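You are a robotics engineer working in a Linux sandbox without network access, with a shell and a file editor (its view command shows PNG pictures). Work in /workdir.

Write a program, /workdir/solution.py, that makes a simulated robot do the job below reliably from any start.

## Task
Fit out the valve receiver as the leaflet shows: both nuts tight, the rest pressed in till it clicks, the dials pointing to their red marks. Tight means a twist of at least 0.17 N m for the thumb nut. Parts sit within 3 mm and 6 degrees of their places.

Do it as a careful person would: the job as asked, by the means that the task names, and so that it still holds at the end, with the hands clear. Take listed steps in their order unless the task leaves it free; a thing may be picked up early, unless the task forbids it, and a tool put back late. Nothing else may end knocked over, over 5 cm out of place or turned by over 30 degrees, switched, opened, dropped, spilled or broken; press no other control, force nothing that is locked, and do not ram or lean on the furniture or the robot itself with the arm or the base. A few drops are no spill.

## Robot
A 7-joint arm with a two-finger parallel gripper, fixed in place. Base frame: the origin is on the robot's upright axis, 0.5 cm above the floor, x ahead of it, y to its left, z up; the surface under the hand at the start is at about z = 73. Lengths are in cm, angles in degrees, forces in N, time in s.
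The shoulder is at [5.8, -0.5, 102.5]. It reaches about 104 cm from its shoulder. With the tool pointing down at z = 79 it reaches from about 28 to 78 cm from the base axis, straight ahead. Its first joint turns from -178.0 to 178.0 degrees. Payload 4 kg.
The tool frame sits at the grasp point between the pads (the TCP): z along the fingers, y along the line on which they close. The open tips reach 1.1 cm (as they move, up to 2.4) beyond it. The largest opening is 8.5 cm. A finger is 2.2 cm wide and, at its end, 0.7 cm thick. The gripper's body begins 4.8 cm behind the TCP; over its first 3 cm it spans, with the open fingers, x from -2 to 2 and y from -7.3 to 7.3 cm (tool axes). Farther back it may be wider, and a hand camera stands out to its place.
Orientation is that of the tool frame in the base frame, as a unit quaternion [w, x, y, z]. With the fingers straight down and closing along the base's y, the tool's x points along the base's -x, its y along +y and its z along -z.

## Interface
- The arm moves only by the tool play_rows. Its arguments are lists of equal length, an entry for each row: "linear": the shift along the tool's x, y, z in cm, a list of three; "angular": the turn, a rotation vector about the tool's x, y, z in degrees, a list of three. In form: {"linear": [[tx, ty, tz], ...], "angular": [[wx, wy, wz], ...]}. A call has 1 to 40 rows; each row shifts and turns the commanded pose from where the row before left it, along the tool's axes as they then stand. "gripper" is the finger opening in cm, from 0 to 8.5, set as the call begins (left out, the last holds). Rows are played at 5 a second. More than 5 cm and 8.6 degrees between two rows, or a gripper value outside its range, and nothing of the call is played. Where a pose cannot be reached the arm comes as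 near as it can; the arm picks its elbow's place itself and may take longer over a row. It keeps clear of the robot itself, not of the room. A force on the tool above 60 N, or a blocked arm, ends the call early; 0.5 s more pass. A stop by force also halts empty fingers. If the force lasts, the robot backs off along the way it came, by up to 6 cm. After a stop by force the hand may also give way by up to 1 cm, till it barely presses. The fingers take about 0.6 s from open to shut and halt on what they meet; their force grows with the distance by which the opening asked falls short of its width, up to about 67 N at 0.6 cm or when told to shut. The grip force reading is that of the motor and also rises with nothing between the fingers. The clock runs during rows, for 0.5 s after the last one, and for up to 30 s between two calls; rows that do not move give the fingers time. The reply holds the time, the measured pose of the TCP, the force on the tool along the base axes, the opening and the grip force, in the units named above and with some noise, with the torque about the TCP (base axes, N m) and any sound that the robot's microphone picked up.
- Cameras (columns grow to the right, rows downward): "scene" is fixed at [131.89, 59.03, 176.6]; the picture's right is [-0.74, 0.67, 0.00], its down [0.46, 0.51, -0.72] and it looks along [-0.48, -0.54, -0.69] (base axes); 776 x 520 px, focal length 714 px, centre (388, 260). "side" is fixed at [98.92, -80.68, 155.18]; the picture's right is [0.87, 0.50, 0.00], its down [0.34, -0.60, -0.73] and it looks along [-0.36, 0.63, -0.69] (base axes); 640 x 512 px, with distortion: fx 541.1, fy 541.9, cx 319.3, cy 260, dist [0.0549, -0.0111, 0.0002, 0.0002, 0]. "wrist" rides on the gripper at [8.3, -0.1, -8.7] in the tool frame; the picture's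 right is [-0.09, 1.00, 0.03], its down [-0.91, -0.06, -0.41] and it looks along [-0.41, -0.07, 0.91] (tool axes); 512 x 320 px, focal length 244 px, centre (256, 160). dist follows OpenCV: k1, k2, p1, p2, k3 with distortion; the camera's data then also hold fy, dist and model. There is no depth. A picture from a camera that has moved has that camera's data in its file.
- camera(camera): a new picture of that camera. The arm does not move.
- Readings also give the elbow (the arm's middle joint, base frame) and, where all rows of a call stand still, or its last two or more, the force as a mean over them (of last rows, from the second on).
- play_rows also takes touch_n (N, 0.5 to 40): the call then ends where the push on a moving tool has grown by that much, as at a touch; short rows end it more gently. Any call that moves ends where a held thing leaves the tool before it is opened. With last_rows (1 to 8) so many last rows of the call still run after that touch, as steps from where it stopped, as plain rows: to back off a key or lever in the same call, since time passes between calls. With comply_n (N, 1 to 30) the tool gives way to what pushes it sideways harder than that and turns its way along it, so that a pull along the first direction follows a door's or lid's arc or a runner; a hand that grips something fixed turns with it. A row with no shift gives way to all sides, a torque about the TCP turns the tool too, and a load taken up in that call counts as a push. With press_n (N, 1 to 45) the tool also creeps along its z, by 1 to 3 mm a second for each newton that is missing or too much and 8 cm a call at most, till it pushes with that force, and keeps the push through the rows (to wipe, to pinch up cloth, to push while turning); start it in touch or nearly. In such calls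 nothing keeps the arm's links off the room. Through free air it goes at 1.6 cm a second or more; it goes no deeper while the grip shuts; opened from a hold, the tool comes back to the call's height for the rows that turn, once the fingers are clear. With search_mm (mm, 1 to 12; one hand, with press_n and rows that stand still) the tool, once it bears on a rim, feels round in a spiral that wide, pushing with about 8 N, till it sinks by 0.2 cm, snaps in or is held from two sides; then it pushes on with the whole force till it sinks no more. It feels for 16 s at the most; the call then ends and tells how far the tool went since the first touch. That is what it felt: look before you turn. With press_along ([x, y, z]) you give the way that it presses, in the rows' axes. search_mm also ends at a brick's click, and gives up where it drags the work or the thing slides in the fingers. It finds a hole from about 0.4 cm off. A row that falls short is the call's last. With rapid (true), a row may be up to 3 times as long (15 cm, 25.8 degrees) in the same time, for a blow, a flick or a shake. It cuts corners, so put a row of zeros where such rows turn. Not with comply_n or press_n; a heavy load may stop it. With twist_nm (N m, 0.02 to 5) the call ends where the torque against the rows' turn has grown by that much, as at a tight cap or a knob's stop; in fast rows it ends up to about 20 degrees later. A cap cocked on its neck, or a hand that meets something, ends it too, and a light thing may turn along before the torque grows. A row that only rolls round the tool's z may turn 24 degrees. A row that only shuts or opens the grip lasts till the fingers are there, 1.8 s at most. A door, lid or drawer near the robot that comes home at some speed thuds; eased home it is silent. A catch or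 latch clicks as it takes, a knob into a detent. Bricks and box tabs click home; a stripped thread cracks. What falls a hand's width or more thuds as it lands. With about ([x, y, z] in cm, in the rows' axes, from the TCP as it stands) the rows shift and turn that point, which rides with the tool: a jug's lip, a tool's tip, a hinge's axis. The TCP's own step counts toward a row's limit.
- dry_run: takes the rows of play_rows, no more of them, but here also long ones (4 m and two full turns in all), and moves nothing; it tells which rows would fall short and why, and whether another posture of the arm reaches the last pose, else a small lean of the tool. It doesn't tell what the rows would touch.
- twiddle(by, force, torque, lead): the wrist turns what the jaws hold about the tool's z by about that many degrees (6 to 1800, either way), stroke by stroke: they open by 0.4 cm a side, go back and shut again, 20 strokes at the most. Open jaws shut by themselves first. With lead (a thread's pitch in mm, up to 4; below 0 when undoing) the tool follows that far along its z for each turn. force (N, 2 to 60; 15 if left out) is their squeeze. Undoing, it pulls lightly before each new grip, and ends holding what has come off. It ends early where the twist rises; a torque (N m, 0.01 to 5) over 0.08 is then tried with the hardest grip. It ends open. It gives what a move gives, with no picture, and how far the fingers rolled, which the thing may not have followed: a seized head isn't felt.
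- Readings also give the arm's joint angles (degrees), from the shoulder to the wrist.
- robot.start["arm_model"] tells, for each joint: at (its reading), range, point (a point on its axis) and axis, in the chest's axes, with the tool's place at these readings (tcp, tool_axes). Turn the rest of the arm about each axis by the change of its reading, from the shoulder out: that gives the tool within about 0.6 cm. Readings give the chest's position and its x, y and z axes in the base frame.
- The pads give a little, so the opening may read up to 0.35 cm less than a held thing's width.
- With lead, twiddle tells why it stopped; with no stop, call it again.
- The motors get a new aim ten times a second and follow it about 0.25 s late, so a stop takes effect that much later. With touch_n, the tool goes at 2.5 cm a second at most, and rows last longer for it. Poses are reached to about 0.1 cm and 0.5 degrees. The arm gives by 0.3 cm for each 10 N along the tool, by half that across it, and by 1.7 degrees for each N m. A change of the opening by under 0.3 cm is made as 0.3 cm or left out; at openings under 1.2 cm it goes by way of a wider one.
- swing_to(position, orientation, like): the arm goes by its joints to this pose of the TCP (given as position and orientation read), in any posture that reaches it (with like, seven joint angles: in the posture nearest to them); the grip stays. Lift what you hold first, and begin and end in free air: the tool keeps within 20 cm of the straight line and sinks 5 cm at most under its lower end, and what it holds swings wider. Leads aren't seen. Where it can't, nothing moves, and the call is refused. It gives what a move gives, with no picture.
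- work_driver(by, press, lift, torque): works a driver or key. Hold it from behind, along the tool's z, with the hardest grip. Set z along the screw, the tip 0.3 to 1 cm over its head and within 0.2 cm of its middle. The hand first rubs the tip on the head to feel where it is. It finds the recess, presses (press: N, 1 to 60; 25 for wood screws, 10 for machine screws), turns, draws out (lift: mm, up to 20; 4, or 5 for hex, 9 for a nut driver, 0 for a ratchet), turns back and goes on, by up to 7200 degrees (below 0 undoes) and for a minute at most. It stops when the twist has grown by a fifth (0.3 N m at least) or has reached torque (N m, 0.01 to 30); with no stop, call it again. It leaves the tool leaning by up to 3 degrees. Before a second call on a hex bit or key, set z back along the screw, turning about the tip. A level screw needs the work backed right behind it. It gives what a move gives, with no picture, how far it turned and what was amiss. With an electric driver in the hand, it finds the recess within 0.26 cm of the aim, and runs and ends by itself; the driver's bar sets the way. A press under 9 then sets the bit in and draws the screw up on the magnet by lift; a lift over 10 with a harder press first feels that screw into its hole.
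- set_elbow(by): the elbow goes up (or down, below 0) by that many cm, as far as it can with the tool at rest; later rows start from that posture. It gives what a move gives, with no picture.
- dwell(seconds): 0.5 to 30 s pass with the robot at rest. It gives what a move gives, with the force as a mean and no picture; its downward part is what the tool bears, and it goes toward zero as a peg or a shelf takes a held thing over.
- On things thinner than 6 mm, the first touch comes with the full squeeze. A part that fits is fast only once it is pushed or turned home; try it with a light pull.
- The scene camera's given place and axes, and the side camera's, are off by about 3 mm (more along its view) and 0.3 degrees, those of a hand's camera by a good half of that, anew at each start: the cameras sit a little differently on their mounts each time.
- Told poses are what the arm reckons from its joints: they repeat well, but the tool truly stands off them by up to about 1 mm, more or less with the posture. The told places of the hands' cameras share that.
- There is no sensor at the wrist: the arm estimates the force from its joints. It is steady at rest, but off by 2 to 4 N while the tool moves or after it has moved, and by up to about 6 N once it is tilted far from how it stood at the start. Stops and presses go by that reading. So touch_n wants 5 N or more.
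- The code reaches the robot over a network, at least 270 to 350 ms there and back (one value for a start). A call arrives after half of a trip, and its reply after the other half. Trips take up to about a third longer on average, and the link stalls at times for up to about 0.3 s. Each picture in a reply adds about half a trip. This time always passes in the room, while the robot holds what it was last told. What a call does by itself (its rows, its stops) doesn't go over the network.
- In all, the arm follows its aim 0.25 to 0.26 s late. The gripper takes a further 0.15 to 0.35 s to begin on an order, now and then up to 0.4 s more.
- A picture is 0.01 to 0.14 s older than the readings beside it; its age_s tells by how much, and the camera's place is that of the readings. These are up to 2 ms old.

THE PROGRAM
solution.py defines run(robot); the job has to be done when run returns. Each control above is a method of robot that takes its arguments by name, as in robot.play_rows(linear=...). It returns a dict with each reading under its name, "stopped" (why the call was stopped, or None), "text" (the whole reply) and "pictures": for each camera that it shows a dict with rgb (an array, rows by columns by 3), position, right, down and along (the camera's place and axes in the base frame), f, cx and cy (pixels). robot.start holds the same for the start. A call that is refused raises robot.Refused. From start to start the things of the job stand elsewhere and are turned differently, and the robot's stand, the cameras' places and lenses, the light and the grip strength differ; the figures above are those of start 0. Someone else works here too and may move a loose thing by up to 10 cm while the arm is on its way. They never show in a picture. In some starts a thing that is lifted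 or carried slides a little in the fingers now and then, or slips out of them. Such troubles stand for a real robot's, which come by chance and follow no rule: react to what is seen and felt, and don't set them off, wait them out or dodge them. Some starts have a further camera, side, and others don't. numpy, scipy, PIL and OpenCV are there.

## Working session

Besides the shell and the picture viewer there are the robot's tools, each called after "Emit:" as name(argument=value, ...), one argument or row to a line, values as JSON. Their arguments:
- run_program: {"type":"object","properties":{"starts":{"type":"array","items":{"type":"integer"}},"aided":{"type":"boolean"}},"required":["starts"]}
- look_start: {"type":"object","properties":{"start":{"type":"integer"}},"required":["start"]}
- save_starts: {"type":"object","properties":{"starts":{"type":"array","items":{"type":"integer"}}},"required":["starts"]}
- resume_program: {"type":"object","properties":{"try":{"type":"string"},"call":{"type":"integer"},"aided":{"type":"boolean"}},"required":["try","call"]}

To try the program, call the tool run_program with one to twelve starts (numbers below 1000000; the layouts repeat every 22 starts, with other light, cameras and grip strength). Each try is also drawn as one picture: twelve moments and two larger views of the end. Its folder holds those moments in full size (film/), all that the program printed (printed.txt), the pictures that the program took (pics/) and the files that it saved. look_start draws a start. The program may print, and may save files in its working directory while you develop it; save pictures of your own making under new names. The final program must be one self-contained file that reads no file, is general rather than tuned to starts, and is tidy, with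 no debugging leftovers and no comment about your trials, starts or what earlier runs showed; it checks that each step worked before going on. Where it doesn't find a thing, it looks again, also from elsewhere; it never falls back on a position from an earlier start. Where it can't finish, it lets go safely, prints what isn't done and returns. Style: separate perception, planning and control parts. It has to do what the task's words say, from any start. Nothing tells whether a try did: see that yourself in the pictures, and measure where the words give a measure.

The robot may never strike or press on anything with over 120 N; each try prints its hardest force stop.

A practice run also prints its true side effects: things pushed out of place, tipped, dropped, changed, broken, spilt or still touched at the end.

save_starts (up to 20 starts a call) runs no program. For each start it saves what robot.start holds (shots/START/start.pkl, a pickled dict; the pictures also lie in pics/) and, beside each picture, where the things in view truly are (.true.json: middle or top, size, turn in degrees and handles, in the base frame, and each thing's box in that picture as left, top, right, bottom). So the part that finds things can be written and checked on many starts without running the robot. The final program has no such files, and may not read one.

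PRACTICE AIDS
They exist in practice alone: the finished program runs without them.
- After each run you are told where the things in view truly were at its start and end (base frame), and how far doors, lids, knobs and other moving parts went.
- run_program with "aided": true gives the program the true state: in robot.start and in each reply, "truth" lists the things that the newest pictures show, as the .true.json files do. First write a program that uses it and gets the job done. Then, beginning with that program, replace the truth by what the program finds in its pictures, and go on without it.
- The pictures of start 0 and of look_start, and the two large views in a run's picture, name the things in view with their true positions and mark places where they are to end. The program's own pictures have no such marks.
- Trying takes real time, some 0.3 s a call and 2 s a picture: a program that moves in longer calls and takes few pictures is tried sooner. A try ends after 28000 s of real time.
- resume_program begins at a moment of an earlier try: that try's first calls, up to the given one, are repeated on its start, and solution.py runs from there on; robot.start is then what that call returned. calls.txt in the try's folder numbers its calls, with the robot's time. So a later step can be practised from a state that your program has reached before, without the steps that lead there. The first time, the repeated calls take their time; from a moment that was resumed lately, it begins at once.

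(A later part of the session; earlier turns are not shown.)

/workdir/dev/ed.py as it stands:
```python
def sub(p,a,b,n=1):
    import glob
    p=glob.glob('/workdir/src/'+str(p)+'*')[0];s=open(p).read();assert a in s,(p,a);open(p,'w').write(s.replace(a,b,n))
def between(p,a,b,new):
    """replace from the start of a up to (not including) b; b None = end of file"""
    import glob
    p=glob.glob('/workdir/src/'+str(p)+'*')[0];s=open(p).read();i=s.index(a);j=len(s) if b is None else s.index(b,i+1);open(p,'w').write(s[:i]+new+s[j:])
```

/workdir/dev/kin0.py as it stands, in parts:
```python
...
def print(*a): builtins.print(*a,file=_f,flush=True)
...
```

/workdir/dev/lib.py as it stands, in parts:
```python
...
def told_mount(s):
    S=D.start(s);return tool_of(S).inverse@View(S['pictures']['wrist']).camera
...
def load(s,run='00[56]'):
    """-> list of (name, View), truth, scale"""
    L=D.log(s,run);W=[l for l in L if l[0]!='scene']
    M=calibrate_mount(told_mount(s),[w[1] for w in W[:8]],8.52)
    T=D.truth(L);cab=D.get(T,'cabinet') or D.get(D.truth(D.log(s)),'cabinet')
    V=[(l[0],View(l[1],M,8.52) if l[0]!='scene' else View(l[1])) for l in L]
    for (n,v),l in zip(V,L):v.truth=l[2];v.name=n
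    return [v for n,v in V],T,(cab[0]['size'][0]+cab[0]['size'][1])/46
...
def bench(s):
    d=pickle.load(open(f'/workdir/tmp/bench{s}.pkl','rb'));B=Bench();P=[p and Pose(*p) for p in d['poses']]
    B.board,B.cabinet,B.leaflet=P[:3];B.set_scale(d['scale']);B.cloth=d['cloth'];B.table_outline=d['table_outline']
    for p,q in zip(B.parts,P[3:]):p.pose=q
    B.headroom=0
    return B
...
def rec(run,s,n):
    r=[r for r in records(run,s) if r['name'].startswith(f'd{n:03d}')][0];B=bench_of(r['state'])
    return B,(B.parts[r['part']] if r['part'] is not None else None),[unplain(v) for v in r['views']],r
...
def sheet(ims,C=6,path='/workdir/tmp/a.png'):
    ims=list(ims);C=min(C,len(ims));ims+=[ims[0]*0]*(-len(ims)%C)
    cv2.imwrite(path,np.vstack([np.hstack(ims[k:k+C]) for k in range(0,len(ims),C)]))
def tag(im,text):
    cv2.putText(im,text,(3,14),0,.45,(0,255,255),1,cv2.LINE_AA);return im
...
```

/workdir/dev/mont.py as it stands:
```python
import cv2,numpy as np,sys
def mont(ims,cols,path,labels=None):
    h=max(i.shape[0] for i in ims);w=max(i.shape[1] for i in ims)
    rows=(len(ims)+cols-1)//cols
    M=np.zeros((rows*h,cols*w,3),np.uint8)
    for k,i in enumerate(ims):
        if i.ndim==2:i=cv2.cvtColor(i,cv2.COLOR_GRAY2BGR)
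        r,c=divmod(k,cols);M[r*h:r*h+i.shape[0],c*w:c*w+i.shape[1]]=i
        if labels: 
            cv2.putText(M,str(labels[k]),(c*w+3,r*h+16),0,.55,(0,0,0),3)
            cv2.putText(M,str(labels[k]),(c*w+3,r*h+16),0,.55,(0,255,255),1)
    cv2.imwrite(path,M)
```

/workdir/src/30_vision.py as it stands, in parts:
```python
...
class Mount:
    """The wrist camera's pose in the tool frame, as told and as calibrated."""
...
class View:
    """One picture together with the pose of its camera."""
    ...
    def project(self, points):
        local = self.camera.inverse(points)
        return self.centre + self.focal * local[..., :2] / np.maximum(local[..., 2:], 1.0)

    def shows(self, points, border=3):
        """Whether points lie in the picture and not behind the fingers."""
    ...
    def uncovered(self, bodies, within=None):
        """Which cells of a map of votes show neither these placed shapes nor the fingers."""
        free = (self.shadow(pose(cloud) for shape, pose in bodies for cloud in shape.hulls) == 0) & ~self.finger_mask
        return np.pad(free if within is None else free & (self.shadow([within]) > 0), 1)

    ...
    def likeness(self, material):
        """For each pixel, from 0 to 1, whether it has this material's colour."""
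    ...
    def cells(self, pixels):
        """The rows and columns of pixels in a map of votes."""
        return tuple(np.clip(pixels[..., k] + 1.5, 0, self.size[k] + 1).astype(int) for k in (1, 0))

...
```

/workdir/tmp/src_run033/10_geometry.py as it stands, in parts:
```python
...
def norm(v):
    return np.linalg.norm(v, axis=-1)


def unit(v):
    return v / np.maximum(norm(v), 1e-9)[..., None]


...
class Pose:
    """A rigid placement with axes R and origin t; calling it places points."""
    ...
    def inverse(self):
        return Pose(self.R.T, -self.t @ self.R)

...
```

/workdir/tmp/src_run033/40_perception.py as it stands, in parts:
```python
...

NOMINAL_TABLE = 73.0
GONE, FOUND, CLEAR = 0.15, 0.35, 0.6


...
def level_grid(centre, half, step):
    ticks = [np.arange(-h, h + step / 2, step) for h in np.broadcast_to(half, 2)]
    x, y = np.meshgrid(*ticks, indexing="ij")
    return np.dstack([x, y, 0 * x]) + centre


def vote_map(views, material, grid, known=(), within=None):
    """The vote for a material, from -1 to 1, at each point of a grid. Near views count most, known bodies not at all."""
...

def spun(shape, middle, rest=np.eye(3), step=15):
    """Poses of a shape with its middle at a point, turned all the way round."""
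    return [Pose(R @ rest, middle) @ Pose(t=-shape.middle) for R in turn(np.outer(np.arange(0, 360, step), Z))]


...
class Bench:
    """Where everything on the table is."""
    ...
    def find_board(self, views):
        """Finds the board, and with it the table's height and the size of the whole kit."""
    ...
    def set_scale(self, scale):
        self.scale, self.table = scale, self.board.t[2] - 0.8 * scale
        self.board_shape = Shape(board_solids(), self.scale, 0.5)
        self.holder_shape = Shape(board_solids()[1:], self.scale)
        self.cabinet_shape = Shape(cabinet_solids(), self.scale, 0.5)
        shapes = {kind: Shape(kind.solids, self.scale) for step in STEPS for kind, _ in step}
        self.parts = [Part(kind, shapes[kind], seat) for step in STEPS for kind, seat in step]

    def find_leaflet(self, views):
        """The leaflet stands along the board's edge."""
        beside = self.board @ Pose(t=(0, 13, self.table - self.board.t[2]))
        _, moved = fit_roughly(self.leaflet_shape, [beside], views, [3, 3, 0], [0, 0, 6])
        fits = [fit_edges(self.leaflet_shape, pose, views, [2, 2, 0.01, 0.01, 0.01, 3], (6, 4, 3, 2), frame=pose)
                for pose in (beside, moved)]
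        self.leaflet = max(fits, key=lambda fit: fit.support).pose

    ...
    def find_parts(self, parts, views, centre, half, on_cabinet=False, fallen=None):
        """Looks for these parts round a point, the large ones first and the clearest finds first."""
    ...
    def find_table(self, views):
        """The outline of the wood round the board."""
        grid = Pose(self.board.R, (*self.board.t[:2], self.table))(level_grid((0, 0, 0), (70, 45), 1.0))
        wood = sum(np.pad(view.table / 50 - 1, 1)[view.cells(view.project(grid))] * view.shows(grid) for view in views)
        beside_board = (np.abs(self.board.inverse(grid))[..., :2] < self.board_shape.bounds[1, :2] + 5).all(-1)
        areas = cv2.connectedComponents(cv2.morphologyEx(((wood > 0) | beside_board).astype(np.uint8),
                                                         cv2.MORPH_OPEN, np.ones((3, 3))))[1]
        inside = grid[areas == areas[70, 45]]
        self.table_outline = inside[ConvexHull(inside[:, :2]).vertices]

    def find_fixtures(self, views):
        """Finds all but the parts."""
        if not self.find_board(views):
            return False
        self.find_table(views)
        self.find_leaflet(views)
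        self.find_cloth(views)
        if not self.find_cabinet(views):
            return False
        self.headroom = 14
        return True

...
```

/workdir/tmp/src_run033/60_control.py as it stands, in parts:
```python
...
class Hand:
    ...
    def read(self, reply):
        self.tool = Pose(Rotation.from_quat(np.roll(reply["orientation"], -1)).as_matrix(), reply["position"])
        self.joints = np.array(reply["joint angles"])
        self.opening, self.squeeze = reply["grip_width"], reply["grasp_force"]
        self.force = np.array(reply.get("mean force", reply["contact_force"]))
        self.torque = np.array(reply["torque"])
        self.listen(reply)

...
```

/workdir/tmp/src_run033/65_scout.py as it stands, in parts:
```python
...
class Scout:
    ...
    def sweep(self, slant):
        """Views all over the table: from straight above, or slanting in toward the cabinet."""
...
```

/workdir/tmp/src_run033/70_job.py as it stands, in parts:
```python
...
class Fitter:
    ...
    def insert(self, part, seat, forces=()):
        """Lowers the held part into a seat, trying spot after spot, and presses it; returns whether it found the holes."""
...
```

```bash
cd /workdir/dev && cat > woodset.py <<'EOF'
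"""cache the wood maps of the survey pictures of all recorded starts"""
from lib import *
import json
S=pickle.load(open('/workdir/tmp/mountset.pkl','rb'))
def pic(f):
    d=json.load(open(f[:-3]+'json'));d['rgb']=cv2.imread(f)[...,::-1].copy();return d
print(len(S),345 in S,list(S.items())[0][1][0],list(S.items())[0][1][2])
for s in (345,336):
    if s not in S:
        fs=sorted(glob.glob(f'/workdir/runs/037_start{s}/pics/*_wrist.png'))[2:8]
        try: t=told_mount(s)
        except Exception as e: t=None
        S[s]=(37,t and (t.R,t.t),fs,[])
out={}
keys=sorted(S)[int(sys.argv[1])::2]
for s in keys:
    run,told,fs,_=S[s];P=[pic(f) for f in fs]
    if told: told=Pose(*told)
    else: told=Pose(*S[310][1])
    M=Mount(told,told)
    V=[View(p,M,8.52) for p in P];B=Bench()
    if not B.find_board(V):print(s,'no board')
    B.find_leaflet(V)
    out[s]=dict(board=(B.board.R,B.board.t),leaflet=(B.leaflet.R,B.leaflet.t),scale=B.scale,fs=fs,told=(told.R,told.t))
pickle.dump(out,open(f'/workdir/tmp/woodset{sys.argv[1]}.pkl','wb'))
EOF
(time python woodset.py 0) 2>&1 | tail -8 & python woodset.py 1; wait
```

```text
101 False 10 ['/workdir/runs/010_start1/pics/004_wrist.png', '/workdir/runs/010_start1/pics/007_wrist.png', '/workdir/runs/010_start1/pics/009_wrist.png', '/workdir/runs/010_start1/pics/012_wrist.png', '/workdir/runs/010_start1/pics/014_wrist.png', '/workdir/runs/010_start1/pics/017_wrist.png']
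101 False 10 ['/workdir/runs/010_start1/pics/004_wrist.png', '/workdir/runs/010_start1/pics/007_wrist.png', '/workdir/runs/010_start1/pics/009_wrist.png', '/workdir/runs/010_start1/pics/012_wrist.png', '/workdir/runs/010_start1/pics/014_wrist.png', '/workdir/runs/010_start1/pics/017_wrist.png']

real	1m2.969s
user	1m2.152s
sys	0m0.139s
```

```bash
cd /workdir && cp -r src tmp/src_before_rect && python - <<'EOF'
import sys;sys.path.insert(0,'dev')
from ed import sub
sub('40','''        """The outline of the wood round the board."""
        grid = Pose(self.board.R, (*self.board.t[:2], self.table))(level_grid((0, 0, 0), (70, 45), 1.0))
        wood = sum(np.pad(view.table / 50 - 1, 1)[view.cells(view.project(grid))] * view.shows(grid) for view in views)
        beside_board = (np.abs(self.board.inverse(grid))[..., :2] < self.board_shape.bounds[1, :2] + 5).all(-1)
        areas = cv2.connectedComponents(cv2.morphologyEx(((wood > 0) | beside_board).astype(np.uint8),
                                                         cv2.MORPH_OPEN, np.ones((3, 3))))[1]
        inside = grid[areas == areas[70, 45]]
        self.table_outline = inside[ConvexHull(inside[:, :2]).vertices]
''','''        """The corners of the wooden top, whose sides run along those of the board."""
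        grid = Pose(self.board.R, (*self.board.t[:2], self.table))(level_grid((0, 0, 0), (75, 50), 1.0))
        known = [(self.leaflet_shape, self.leaflet), (self.board_shape, self.board)]
        wood = np.sign(sum((np.pad(view.table / 50 - 1, 1) * view.uncovered(known))[view.cells(view.project(grid))]
                           for view in views))
        wood[vote_map(views, "purple", grid) > 0] = 0
        along = slice(40, -40)
        for _ in range(2):
            across = best_stretch(wood[along].sum(0))
            along = best_stretch(wood[:, across].sum(1))
        self.table_outline = grid[along, across][[0, 0, -1, -1], [0, -1, -1, 0]]
''')
sub('40','''def spun(shape''','''def best_stretch(values):
    """The slice round the middle over which some values have the greatest sum."""
    sums, middle = np.cumsum(values), len(values) // 2
    return slice(middle - sums[middle::-1].argmin() + 1, middle + sums[middle:].argmax() + 1)


def spun(shape''')
sub('40','''        self.find_table(views)
        self.find_leaflet(views)
''','''        self.find_leaflet(views)
        self.find_table(views)
''')
EOF
cd dev && cat > woodtest.py <<'EOF'
from lib import *
import json
def pic(f):
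    d=json.load(open(f[:-3]+'json'));d['rgb']=cv2.imread(f)[...,::-1].copy();return d
W=pickle.load(open(f'/workdir/tmp/woodset{sys.argv[1]}.pkl','rb'))
R=[]
for s,d in W.items():
    told=Pose(*d['told']);V=[View(pic(f),Mount(told,told),8.52) for f in d['fs']]
    B=Bench();B.board=Pose(*d['board']);B.leaflet=Pose(*d['leaflet']);B.set_scale(d['scale']);B.find_table(V)
    o=B.board.inverse(B.table_outline)[:,:2];r=np.r_[o.min(0),o.max(0)].round();R.append(r)
    if np.abs(r-[-55,-37,63,32]).max()>1.5 or s in(345,336):print(s,r)
print(np.median(R,0))
EOF
python woodtest.py 0 & python woodtest.py 1; wait
```

```text
15 [-57. -37.  64.  32.]
17 [-74. -44.  75.  38.]
43 [-74. -37.  75.  41.]
67 [-58. -37.  64.  32.]
108 [-55. -36.  65.  32.]
111 [-74. -37.  74.  32.]
126 [-57. -46.  75.  41.]
345 [-56. -37.  64.  32.]
[-55. -37.  63.  32.]
39 [-72. -37.  64.  50.]
63 [-74. -49.  75.  44.]
114 [-74. -47.  74.  39.]
324 [-74. -37.  65.  44.]
328 [-55. -36.  65.  33.]
336 [-55. -37.  63.  32.]
88013 [-72. -37.  66.  36.]
132017 [-58. -37.  65.  32.]
[-55. -37.  63.  32.]
```

```bash
cd /workdir/dev && cat > woodshow.py <<'EOF'
from lib import *
import json
def pic(f):
    d=json.load(open(f[:-3]+'json'));d['rgb']=cv2.imread(f)[...,::-1].copy();return d
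W={**pickle.load(open('/workdir/tmp/woodset0.pkl','rb')),**pickle.load(open('/workdir/tmp/woodset1.pkl','rb'))}
def ortho(B,views):
    grid = Pose(B.board.R, (*B.board.t[:2], B.table))(level_grid((0, 0, 0), (75,50), 0.33))
    tot=0;cnt=0
    for v in views:
        px=v.project(grid).astype(np.float32);w=v.shows(grid)*unit(v.camera.t-grid)[...,2]**8
        tot=tot+cv2.remap(v.rgb,px,None,1)*w[...,None];cnt=cnt+w
    return np.ascontiguousarray((tot/(cnt[...,None]+1e-9)).astype(np.uint8).transpose(1,0,2)[...,::-1])
def line(im,B,c):
    p=(B.board.inverse(B.table_outline)[:,:2]+[75,50])/.33
    cv2.polylines(im,[p.astype(np.int32)],True,c,1)
def get(s):
    d=W[s];told=Pose(*d['told']);V=[View(pic(f),Mount(told,told),8.52) for f in d['fs']]
    B=Bench();B.board=Pose(*d['board']);B.leaflet=Pose(*d['leaflet']);B.set_scale(d['scale']);return B,V
def old(self,views):
        grid = Pose(self.board.R, (*self.board.t[:2], self.table))(level_grid((0, 0, 0), (70, 45), 1.0))
        wood = sum(np.pad(view.table / 50 - 1, 1)[view.cells(view.project(grid))] * view.shows(grid) for view in views)
        beside_board = (np.abs(self.board.inverse(grid))[..., :2] < self.board_shape.bounds[1, :2] + 5).all(-1)
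        areas = cv2.connectedComponents(cv2.morphologyEx(((wood > 0) | beside_board).astype(np.uint8),
                                                         cv2.MORPH_OPEN, np.ones((3, 3))))[1]
        inside = grid[areas == areas[70, 45]]
        self.table_outline = inside[ConvexHull(inside[:, :2]).vertices]
if __name__=='__main__':
    ims=[]
    for s in map(int,sys.argv[1:]):
        B,V=get(s);im=ortho(B,V);old(B,V);line(im,B,(0,0,255));B.find_table(V);line(im,B,(0,255,0));ims.append(tag(im,str(s)))
    sheet(ims,3)
EOF
python woodshow.py 17 43 111 126 39 63 114 324 88013
```

```text
(no output)
```

View /workdir/tmp/a.png

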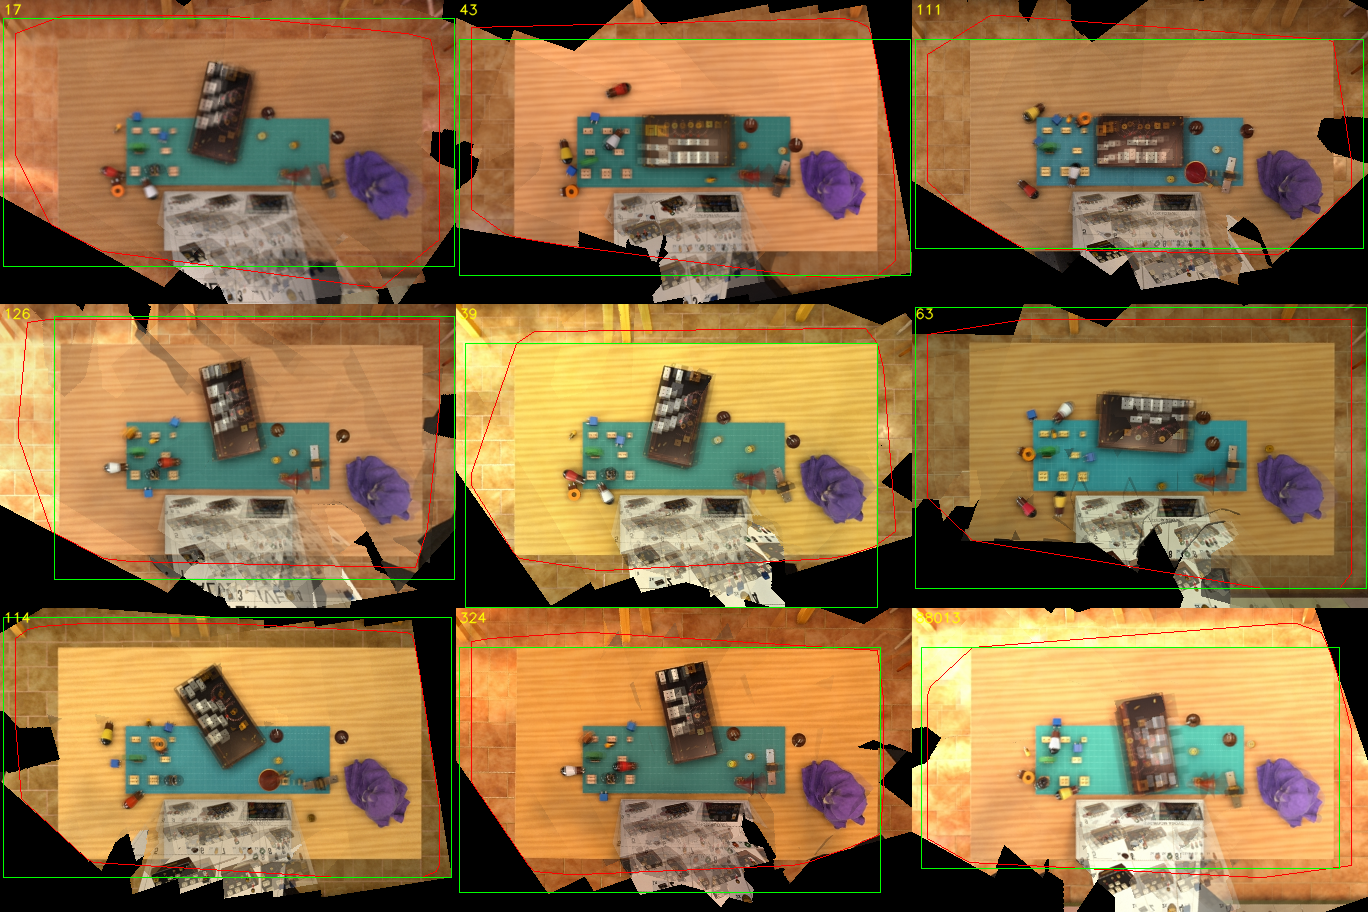

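```bash
cd /workdir && python - <<'EOF'
import sys;sys.path.insert(0,'dev')
from ed import sub
sub('40','''        known = [(self.leaflet_shape, self.leaflet), (self.board_shape, self.board)]
        wood = np.sign(sum((np.pad(view.table / 50 - 1, 1) * view.uncovered(known))[view.cells(view.project(grid))]
                           for view in views))
        wood[vote_map(views, "purple", grid) > 0] = 0
        along = slice(40, -40)
        for _ in range(2):
            across = best_stretch(wood[along].sum(0))
            along = best_stretch(wood[:, across].sum(1))
        self.table_outline = grid[along, across][[0, 0, -1, -1], [0, -1, -1, 0]]
''','''        known, plans = [(self.leaflet_shape, self.leaflet), (self.board_shape, self.board)], []
        for view in views:
            wooden = view.uncovered(known) * np.pad(view.likeness("table"), 1)
            pixels = view.project(grid)
            plans.append(np.dstack([cv2.remap(view.tones, pixels.astype(np.float32), None, 1), wooden[view.cells(pixels)]]))
        (left, right), (near, far) = outer_steps(np.array(plans)), outer_steps(np.swapaxes(plans, 1, 2))
        self.table_outline = grid[[left, left, right, right], [near, far, far, near]]
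''')
sub('40','''def best_stretch(values):
    """The slice round the middle over which some values have the greatest sum."""
    sums, middle = np.cumsum(values), len(values) // 2
    return slice(middle - sums[middle::-1].argmin() + 1, middle + sums[middle:].argmax() + 1)
''','''def outer_steps(plans):
    """On either side of the middle, the row along which some maps (tones and a weight) show the clearest step."""
    steps = (plans[:, 2:] - plans[:, :-2])[..., :3]
    steps *= (plans[:, 2:] * plans[:, :-2])[..., 3:] / (norm(steps)[..., None] + 0.04)
    clarity = np.pad(norm(steps.sum(2)).sum(0), 1)
    middle = len(clarity) // 2
    PROF.append(clarity)  #dbg
    return clarity[:middle].argmax(), middle + clarity[middle:].argmax()
PROF=[]  #dbg
''')
EOF
cd dev; python woodtest.py 0 & python woodtest.py 1; wait; grep -n '"table"' ../src/20_models.py
```

```text
8 [-55. -37.  64.  13.]
11 [-56. -37.  64.  13.]
24 [-57. -37.  64.  33.]
53 [-56. -37.  64.  42.]
56 [-56. -13.  64.  33.]
67 [-56. -37.  64.  13.]
77 [-56. -37.  64.  13.]
82 [-56. -37.  64.  34.]
91 [-21. -37.  64.  32.]
95 [-55. -13.  64.  13.]
100 [-56. -37.  64.  13.]
108 [-55. -37.  65.  14.]
111 [-56. -37.  21.  13.]
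113 [-56. -13.  64.  32.]
126 [-56. -36.  64.  13.]
329 [-56. -37.  64.  13.]
345 [-56. -13.  64.  33.]
110014 [-56. -13.  63.  33.]
154018 [-55. -13.  63.  32.]
[-56. -37.  64.  33.]
6 [-56. -37.  64.  39.]
14 [-55. -37.  37.  33.]
16 [-55. -38.  65.  33.]
36 [-56. -36.  23.  33.]
51 [-56. -37.  23.  40.]
69 [-55. -13.  63.  13.]
86 [-55. -37.  65.  33.]
88 [-56. -38.  11.  32.]
101 [-56. -37.  64.  13.]
125 [-55. -13.  63.  32.]
319 [-56. -37.  63.  13.]
324 [-35. -37.  64.  33.]
328 [-55. -37.  65.  34.]
336 [-56. -37.  64.  32.]
88013 [-22. -45.  64.  32.]
220021 [-55. -13.  64.  32.]
[-56. -37.  64.  33.]
25:    "table": [((10, 62), (0.2, 0.85), (0.4, 1))],
```

```bash
cd /workdir && python - <<'EOF'
import sys;sys.path.insert(0,'dev')
from ed import sub
sub('40','''    """On either side of the middle, the row along which some maps (tones and a weight) show the clearest step."""
    steps = (plans[:, 2:] - plans[:, :-2])[..., :3]
    steps *= (plans[:, 2:] * plans[:, :-2])[..., 3:] / (norm(steps)[..., None] + 0.04)
    clarity = np.pad(norm(steps.sum(2)).sum(0), 1)
    middle = len(clarity) // 2
    PROF.append(clarity)  #dbg
    return clarity[:middle].argmax(), middle + clarity[middle:].argmax()
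''','''    """Among the first and among the last rows of some maps (tones and a weight), the one with the clearest step."""
    steps = (plans[:, 2:] - plans[:, :-2])[..., :3]
    steps *= (plans[:, 2:] * plans[:, :-2])[..., 3:] / (norm(steps)[..., None] + 0.04)
    clarity = np.pad(norm(steps.sum(2)).sum(0), 1)
    PROF.append(clarity)  #dbg
    return clarity[:30].argmax(), clarity[-30:].argmax() - 30
''')
sub('40','''            wooden = view.uncovered(known) * np.pad(view.likeness("table"), 1)
''','''            wooden = view.uncovered(known)
''')
EOF
cd dev; sed -i 's/\[-55,-37,63,32\]/[-56,-37,64,33]/; s/    if np.abs(r-/    rat=[round(float(np.sort(p[np.abs(np.arange(30)-p.argmax())>2])[-1]\/p.max()),2) for c in PROF[-2:] for p in (c[:30],c[-30:])]\n    if max(rat)>.6 or np.abs(r-/; s/print(s,r)/print(s,r,rat)/' woodtest.py; python woodtest.py 0 & python woodtest.py 1; wait
```

```text
1 [-56. -37.  64.  33.] [0.38, 0.47, 0.37, 0.77]
5 [-55. -37.  63.  33.] [0.48, 0.37, 0.82, 0.42]
13 [-56. -37.  64.  33.] [0.22, 0.28, 0.63, 0.57]
17 [-56. -37.  64.  32.] [0.39, 0.65, 0.45, 0.56]
19 [-55. -36.  64.  33.] [0.2, 0.35, 0.45, 0.77]
22 [-56. -37.  64.  33.] [0.37, 0.34, 0.37, 0.63]
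24 [-57. -37.  64.  33.] [0.21, 0.28, 0.43, 0.79]
35 [-56. -37.  64.  32.] [0.3, 0.5, 0.5, 0.88]
53 [-56. -37.  64.  33.] [0.41, 0.34, 0.61, 0.94]
56 [-56. -37.  64.  33.] [0.33, 0.29, 0.62, 0.65]
59 [-56. -37.  64.  33.] [0.49, 0.32, 0.44, 0.67]
64 [-54. -37.  64.  33.] [0.35, 0.45, 0.74, 0.65]
74 [-55. -37.  64.  33.] [0.28, 0.36, 0.52, 0.77]
77 [-56. -37.  64.  32.] [0.34, 0.8, 0.46, 0.47]
82 [-56. -37.  64.  34.] [0.28, 0.3, 0.38, 0.61]
89 [-56. -37.  64.  33.] [0.27, 0.52, 0.58, 0.85]
91 [-55. -37.  64.  32.] [0.74, 0.43, 0.38, 0.47]
95 [-55. -28.  64.  23.] [0.22, 0.39, 0.59, 0.61]
100 [-56. -37.  64.  32.] [0.33, 0.26, 0.38, 0.98]
108 [-55. -37.  65.  21.] [0.28, 0.32, 0.42, 0.94]
111 [-56. -37.  64.  32.] [0.33, 0.76, 0.39, 0.66]
113 [-56. -37.  64.  32.] [0.21, 0.35, 0.82, 0.62]
121 [-56. -37.  63.  33.] [0.34, 0.41, 0.46, 0.86]
126 [-56. -36.  64.  33.] [0.47, 0.44, 0.98, 0.61]
310 [-56. -37.  64.  33.] [0.49, 0.36, 0.34, 0.67]
329 [-56. -37.  64.  33.] [0.36, 0.44, 0.53, 0.87]
345 [-56. -22.  64.  33.] [0.52, 0.58, 0.72, 0.61]
110014 [-56. -37.  63.  33.] [0.34, 0.59, 1.0, 0.47]
154018 [-56. -37.  64.  32.] [0.29, 0.38, 0.67, 0.74]
[-56. -37.  64.  33.]
0 [-56. -37.  64.  32.] [0.34, 0.36, 0.39, 0.86]
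2 [-55. -37.  63.  32.] [0.22, 0.72, 0.47, 0.42]
4 [-56. -37.  64.  32.] [0.3, 0.41, 0.37, 0.99]
6 [-56. -37.  64.  39.] [0.28, 0.32, 0.51, 0.97]
12 [-56. -37.  64.  33.] [0.23, 0.27, 0.39, 0.79]
14 [-55. -37.  64.  33.] [0.31, 0.85, 0.36, 0.88]
16 [-55. -38.  65.  33.] [0.29, 0.33, 0.41, 0.62]
18 [-56. -37.  64.  32.] [0.33, 0.39, 0.74, 0.84]
20 [-55. -36.  64.  33.] [0.3, 0.43, 0.96, 0.51]
31 [-56. -37.  64.  32.] [0.49, 0.33, 0.63, 0.66]
36 [-56. -37.  64.  33.] [0.22, 0.8, 0.58, 0.7]
39 [-56. -37.  64.  32.] [0.62, 0.3, 0.52, 0.54]
51 [-56. -37.  64.  40.] [0.33, 0.51, 0.34, 0.97]
54 [-56. -37.  64.  33.] [0.26, 0.31, 0.46, 0.63]
61 [-56. -37.  64.  32.] [0.23, 0.26, 0.79, 0.47]
63 [-56. -37.  64.  46.] [0.23, 0.5, 0.3, 0.87]
69 [-55. -36.  63.  32.] [0.34, 0.42, 0.91, 0.58]
81 [-56. -38.  64.  32.] [0.24, 0.41, 0.33, 0.68]
84 [-56. -37.  64.  32.] [0.36, 0.67, 0.69, 0.57]
86 [-55. -37.  65.  33.] [0.28, 0.34, 0.47, 0.8]
88 [-56. -38.  64.  33.] [0.26, 0.46, 0.62, 0.34]
110 [-55. -37.  64.  32.] [0.39, 0.46, 0.75, 0.56]
125 [-55. -37.  63.  32.] [0.22, 0.31, 0.76, 0.52]
319 [-56. -28.  63.  33.] [0.29, 0.48, 0.94, 0.82]
324 [-55. -37.  64.  32.] [0.66, 0.37, 0.37, 0.69]
328 [-55. -37.  65.  33.] [0.21, 0.36, 0.45, 0.88]
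336 [-56. -37.  64.  32.] [0.41, 0.51, 0.54, 0.73]
88013 [-55. -45.  64.  32.] [0.51, 0.56, 0.97, 0.83]
176019 [-56. -37.  64.  32.] [0.45, 0.73, 0.6, 0.35]
220021 [-55. -22.  64.  32.] [0.26, 0.27, 0.61, 0.32]
[-56. -37.  64.  32.]
```

```bash
cd /workdir/dev && cat > woodexp.py <<'EOF'
from woodshow import *
from scipy.ndimage import uniform_filter1d
import collections
res=collections.defaultdict(list)
for s in sorted(W)[int(sys.argv[1])::2]:
    B,views=get(s);self=B
    grid = Pose(self.board.R, (*self.board.t[:2], self.table))(level_grid((0, 0, 0), (75, 50), 1.0))
    known, plans = [(self.leaflet_shape, self.leaflet)], []
    for view in views:
        pixels = view.project(grid)
        plans.append(np.dstack([cv2.remap(np.dstack([view.tones,view.table/np.float32(100)]), pixels.astype(np.float32), None, 1), view.uncovered(known)[view.cells(pixels)]]))
    plans=np.array(plans)
    for k,sat,gap,lw in product((0,.05,.15,.4),(.04,.15),(2,3),(1,.4)):
        out=[]
        for P,tr in((plans,(19,139)),(plans.swapaxes(1,2),(13,82.5))):
            st=(P[:,gap:]-P[:,:-gap])[...,:4]*[lw,1,1,k]
            st*=(P[:,gap:]*P[:,:-gap])[...,4:]/(norm(st)[...,None]+sat)
            c=norm(st.sum(2)).sum(0);i=np.arange(len(c))+gap/2
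            for t,m in zip(tr,(i<30,i>P.shape[1]-31)):
                out.append(c[m&(np.abs(i-t)>2.6)].max()/c[np.abs(i-t)<2].max())
        res[k,sat,gap,lw].append(out)
pickle.dump(dict(res),open(f'/workdir/tmp/woodexp{sys.argv[1]}.pkl','wb'))
EOF
python woodexp.py 0 & python woodexp.py 1; wait; python - <<'EOF'
import pickle,numpy as np
A,B=[pickle.load(open(f'/workdir/tmp/woodexp{k}.pkl','rb')) for k in (0,1)]
for k in A:
    r=np.array(A[k]+B[k]);print(k,(r>1).sum(0),(r>.8).sum(0),r.max(0).round(2))
EOF
```

```text
(0, 0.04, 2, 1) [0 0 5 5] [ 0  3 11 18] [0.74 0.85 9.31 1.64]
(0, 0.04, 2, 0.4) [0 0 4 5] [ 0  4  7 19] [0.75 0.95 6.79 1.37]
(0, 0.04, 3, 1) [0 2 7 8] [ 0  5 12 24] [ 0.73  1.4  11.13  1.58]
(0, 0.04, 3, 0.4) [0 2 4 8] [ 0  5  8 27] [0.76 1.4  8.51 1.94]
(0, 0.15, 2, 1) [0 0 4 7] [ 0  4  7 16] [0.71 0.91 6.97 1.32]
(0, 0.15, 2, 0.4) [0 4 4 9] [ 0  6  4 18] [0.7  1.42 5.03 1.26]
(0, 0.15, 3, 1) [0 3 5 8] [ 0  6 10 19] [ 0.68  1.4  11.15  1.41]
(0, 0.15, 3, 0.4) [ 0  5  4 11] [ 0  8  6 26] [0.71 1.63 7.01 1.95]
(0.05, 0.04, 2, 1) [0 0 4 5] [ 0  0 11 18] [0.65 0.79 9.06 1.63]
(0.05, 0.04, 2, 0.4) [0 0 3 3] [ 0  2  6 17] [0.69 0.87 6.64 1.34]
(0.05, 0.04, 3, 1) [0 2 5 8] [ 0  4 12 22] [ 0.67  1.36 11.12  1.58]
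(0.05, 0.04, 3, 0.4) [0 1 3 7] [ 0  3  7 23] [0.69 1.22 8.23 1.9 ]
(0.05, 0.15, 2, 1) [0 0 3 5] [ 0  2  6 16] [0.65 0.86 6.6  1.32]
(0.05, 0.15, 2, 0.4) [0 1 3 4] [ 0  4  4 15] [0.65 1.13 4.8  1.24]
(0.05, 0.15, 3, 1) [0 2 3 7] [ 0  5  7 19] [ 0.64  1.34 10.56  1.4 ]
(0.05, 0.15, 3, 0.4) [ 0  3  3 10] [ 0  5  4 21] [0.65 1.32 6.62 1.88]
(0.15, 0.04, 2, 1) [0 0 4 3] [ 0  0  6 12] [0.59 0.76 8.29 1.61]
(0.15, 0.04, 2, 0.4) [0 0 3 3] [0 0 5 9] [0.59 0.76 6.1  1.24]
(0.15, 0.04, 3, 1) [0 1 4 7] [ 0  3  7 19] [ 0.54  1.21 11.02  1.61]
(0.15, 0.04, 3, 0.4) [0 0 3 4] [ 0  1  6 18] [0.58 0.94 7.25 1.74]
(0.15, 0.15, 2, 1) [0 0 3 2] [ 0  0  5 10] [0.52 0.74 5.77 1.32]
(0.15, 0.15, 2, 0.4) [0 0 3 2] [0 0 4 4] [0.62 0.77 4.47 1.3 ]
(0.15, 0.15, 3, 1) [0 2 3 3] [ 0  2  4 17] [0.49 1.12 8.41 1.39]
(0.15, 0.15, 3, 0.4) [0 0 3 4] [ 0  1  4 13] [0.56 0.86 5.32 1.63]
(0.4, 0.04, 2, 1) [0 0 3 3] [ 0  0  5 10] [0.56 0.73 7.71 1.57]
(0.4, 0.04, 2, 0.4) [0 0 3 3] [0 0 4 6] [0.57 0.72 5.19 1.46]
(0.4, 0.04, 3, 1) [0 0 3 6] [ 0  2  6 14] [0.54 0.99 9.4  1.69]
(0.4, 0.04, 3, 0.4) [0 0 3 4] [ 0  0  4 10] [0.58 0.78 6.24 1.6 ]
(0.4, 0.15, 2, 1) [0 0 3 2] [0 0 4 3] [0.59 0.71 4.96 1.41]
(0.4, 0.15, 2, 0.4) [0 0 3 1] [0 0 4 4] [0.62 0.71 5.04 1.88]
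(0.4, 0.15, 3, 1) [0 0 3 3] [0 2 4 6] [0.53 0.85 6.15 1.56]
(0.4, 0.15, 3, 0.4) [0 0 3 3] [0 0 4 9] [0.58 0.69 4.95 2.09]
```

```bash
cd /workdir && python - <<'EOF'
import sys,re;sys.path.insert(0,'dev')
from ed import sub
s=open('src/40_perception.py').read()
a=s.index('def outer_steps');b=s.index('def spun')
s=s[:a]+'''def step_pair(maps, apart):
    """The two rows, so far apart, along which some maps (of several values, the last a weight) show the clearest steps."""
    steps = (maps[:, 2:] - maps[:, :-2])[..., :-1]
    steps *= (maps[:, 2:] * maps[:, :-2])[..., -1:] / (norm(steps)[..., None] + 0.15)
    clarity = norm(steps.sum(2)).sum(0)
    row = 1 + np.argmax(clarity[:-apart] + clarity[apart:])
    return row, row + apart


'''+s[b:]
a=s.index('        known, plans = [(self.leaflet_shape');b=s.index('    def find_fixtures')
s=s[:a]+'''        maps = []
        for view in views:
            layers = [view.tones, view.table / 250, view.uncovered([(self.leaflet_shape, self.leaflet)])[1:-1, 1:-1]]
            maps.append(cv2.remap(np.dstack(layers), view.project(grid).astype(np.float32), None, cv2.INTER_LINEAR))
        left, right = step_pair(np.array(maps), TABLE_SIZE[0])
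        near, far = step_pair(np.swapaxes(maps, 1, 2), TABLE_SIZE[1])
        self.table_outline = grid[[left, left, right, right], [near, far, far, near]]

'''+s[b:]
s=s.replace('NOMINAL_TABLE = 73.0\n','NOMINAL_TABLE = 73.0\nTABLE_SIZE = (120, 70)\n')
open('src/40_perception.py','w').write(s)
EOF
cd dev; sed -i '/rat=\[round/d; s/max(rat)>.6 or //; s/print(s,r,rat)/print(s,r)/' woodtest.py; python woodtest.py 0 & python woodtest.py 1; wait
```

```text
95 [-56. -28.  64.  42.]
345 [-56. -37.  64.  33.]
[-56. -37.  64.  33.]
336 [-56. -37.  64.  33.]
[-56. -37.  64.  33.]
```

```bash
cd /workdir/dev; python woodshow.py 95 319 220021
```

```text
(no output)
```

View /workdir/tmp/a.png

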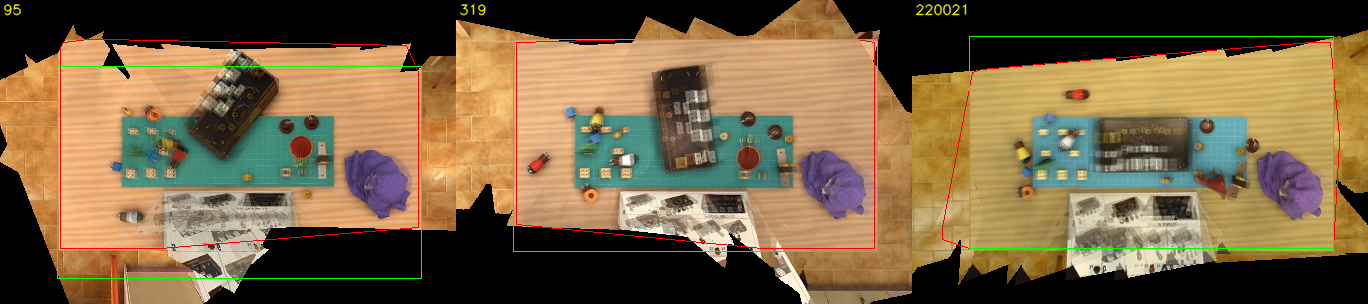

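```bash
cd /workdir && python - <<'EOF'
import sys,re;sys.path.insert(0,'dev')
from ed import sub
sub('65','''            if bench.find_fixtures([View(picture, hand.mount, hand.opening) for picture in pictures]):
''','''            overview = [View(picture, hand.mount, hand.opening) for picture in pictures]
            if bench.find_fixtures(overview):
''')
sub('65','''                views = self.sweep(slant)
''','''                views = self.sweep(slant)
                bench.find_table(overview + views)
''')
EOF
cd dev; cat > woodtest2.py <<'EOF'
from woodshow import *
R=[];t0=time.time()
for s in sorted(W)[int(sys.argv[1])::2]:
    B,V=get(s);d=W[s];told=Pose(*d['told'])
    fs=sorted(glob.glob(os.path.dirname(d['fs'][0])+'/*_wrist.png'),key=lambda f:int(os.path.basename(f).split('_')[0]));i=fs.index(d['fs'][-1])
    U=[View(pic(f),Mount(told,told),8.52) for f in fs[i+1:i+17]]
    t=time.time();B.find_table(V+U);t=time.time()-t
    o=B.board.inverse(B.table_outline)[:,:2];r=np.r_[o.min(0),o.max(0)].round();R.append(r)
    if np.abs(r-[-56,-37,64,33]).max()>1.5 or s in(95,):print(s,r,t)
print(np.median(R,0),np.min(R,0),np.max(R,0))
EOF
python woodtest2.py 0 & python woodtest2.py 1; wait
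```

```text
95 [-56. -37.  64.  33.] 0.3169245719909668
[-56. -37.  64.  33.] [-56. -37.  64.  33.] [-55. -37.  65.  33.]
[-56. -37.  64.  33.] [-56. -38.  64.  32.] [-55. -37.  65.  33.]
```

```bash
cd /workdir/dev; ls ../runs/*/views.pkl | wc -l; ls ../runs/*/views.pkl | sed 's/.*runs.\(...\).*/\1/' | uniq -c; cat > ranks.py <<'EOF'
from lib import *
seen=set();todo=[]
for f in sorted(glob.glob('/workdir/runs/*/views.pkl'))[::-1]:
    run,s=os.path.basename(os.path.dirname(f)).split('_start')
    if int(s) not in seen and int(run)>=20: seen.add(int(s));todo.append((int(run),int(s)))
for run,s in todo[int(sys.argv[1])::2]:
    try:B,part,views,r=rec(run,s,1)
    except Exception as e:continue
    if 'survey' not in r['name']:continue
    before=[p.kind.name for p in B.lost];old={p:p.pose and p.middle for p in B.parts};t=time.time()
    B.find_table(views);B.find_parts(B.parts,views,B.board.t,(58,34))
    print(run,s,'before',before,'now',[p.kind.name for p in B.lost],'minq %.2f'%min(p.quality for p in B.parts if p.pose),'%.0fs'%(time.time()-t),flush=True)
EOF
timeout 560 python ranks.py 0 & timeout 560 python ranks.py 1; wait
```

```text
100
      1 008
      7 009
     12 010
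      5 011
      1 013
      1 014
      1 015
      1 016
      1 017
     12 018
      1 019
      1 020
     12 021
      3 023
     11 024
      1 026
      1 027
     12 028
     11 032
      5 037
37 336 before [] now [] minq 0.68 11s
37 345 before ['condenser', 'orange coil'] now ['condenser'] minq 0.59 15s
37 314 before [] now [] minq 0.63 11s
37 323 before [] now [] minq 0.76 11s
32 69 before ['orange coil'] now [] minq 0.79 11s
37 310 before [] now [] minq 0.58 11s
32 66 before [] now [] minq 0.80 12s
32 67 before [] now [] minq 0.71 12s
32 63 before [] now [] minq 0.79 11s
32 64 before [] now [] minq 0.70 11s
32 61 before [] now [] minq 0.76 11s
32 62 before [] now [] minq 0.76 10s
32 57 before ['condenser'] now [] minq 0.39 15s
32 59 before [] now [] minq 0.64 11s
32 56 before [] now [] minq 0.70 11s
32 54 before [] now [] minq 0.60 14s
28 97 before [] now [] minq 0.69 11s
28 95 before [] now [] minq 0.45 12s
28 92 before [] now [] minq 0.69 11s
28 91 before [] now [] minq 0.87 11s
28 90 before [] now [] minq 0.71 11s
28 89 before [] now [] minq 0.56 12s
28 88 before [] now [] minq 0.75 12s
28 108 before [] now [] minq 0.82 11s
28 105 before [] now [] minq 0.72 12s
28 102 before [] now [] minq 0.63 12s
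28 101 before [] now [] minq 0.72 12s
28 100 before [] now [] minq 0.85 12s
24 85 before [] now [] minq 0.62 11s
24 86 before ['red valve'] now ['red valve'] minq 0.67 13s
24 82 before [] now [] minq 0.67 11s
24 84 before [] now [] minq 0.72 12s
24 77 before [] now [] minq 0.82 12s
24 81 before [] now [] minq 0.66 12s
24 74 before [] now [] minq 0.59 12s
24 76 before [] now [] minq 0.70 11s
24 71 before [] now [] minq 0.62 12s
24 72 before [] now [] minq 0.62 11s
23 37 before [] now [] minq 0.59 14s
23 51 before [] now [] minq 0.71 12s
21 53 before [] now [] minq 0.66 11s
23 28 before [] now [] minq 0.66 11s
21 36 before [] now [] minq 0.71 12s
21 39 before [] now [] minq 0.64 12s
21 26 before [] now [] minq 0.59 13s
21 35 before [] now [] minq 0.62 12s
21 24 before [] now [] minq 0.78 11s
21 25 before [] now [] minq 0.73 11s
21 22 before [] now [] minq 0.77 12s
21 23 before [] now [] minq 0.71 11s
```

```bash
cd /workdir/dev; cat > miss345.py <<'EOF'
from lib import *
for n in (2,8,9,13,15):
    B,part,views,r=rec(37,345,n)
    print(n,[(p.pose and p.middle.round(1)) for p in B.parts[3:5]])
B,part,views,r=rec(24,86,2);print(r['name'],B.parts[11].pose and B.parts[11].middle)
EOF
python miss345.py; ls ../shots | tr '\n' ' '
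```

```text
2 [array([76. , 10. , 75.5]), array([79.8, 21.4, 74.7])]
8 [array([76. , 10. , 75.4]), array([79.8, 21.5, 74.7])]
9 [array([76. , 10. , 75.3]), array([79.8, 21.5, 74.7])]
13 [array([75.9, 10. , 75.4]), array([79.8, 21.5, 74.7])]
15 [array([75.9, 10. , 75.4]), array([79.8, 21.4, 74.7])]
d002_survey [ 27.91 -34.19  74.94]
0 1 10 11 110 110014 111 112 113 114 115 116 118 12 120 121 125 126 13 132017 14 15 154018 16 17 176019 18 19 198020 2 20 22 220021 22007 23 242000 264016 29 3 308 31 310 312 314 319 323 324 325 328 329 4 44009 5 6 8 88013 
```

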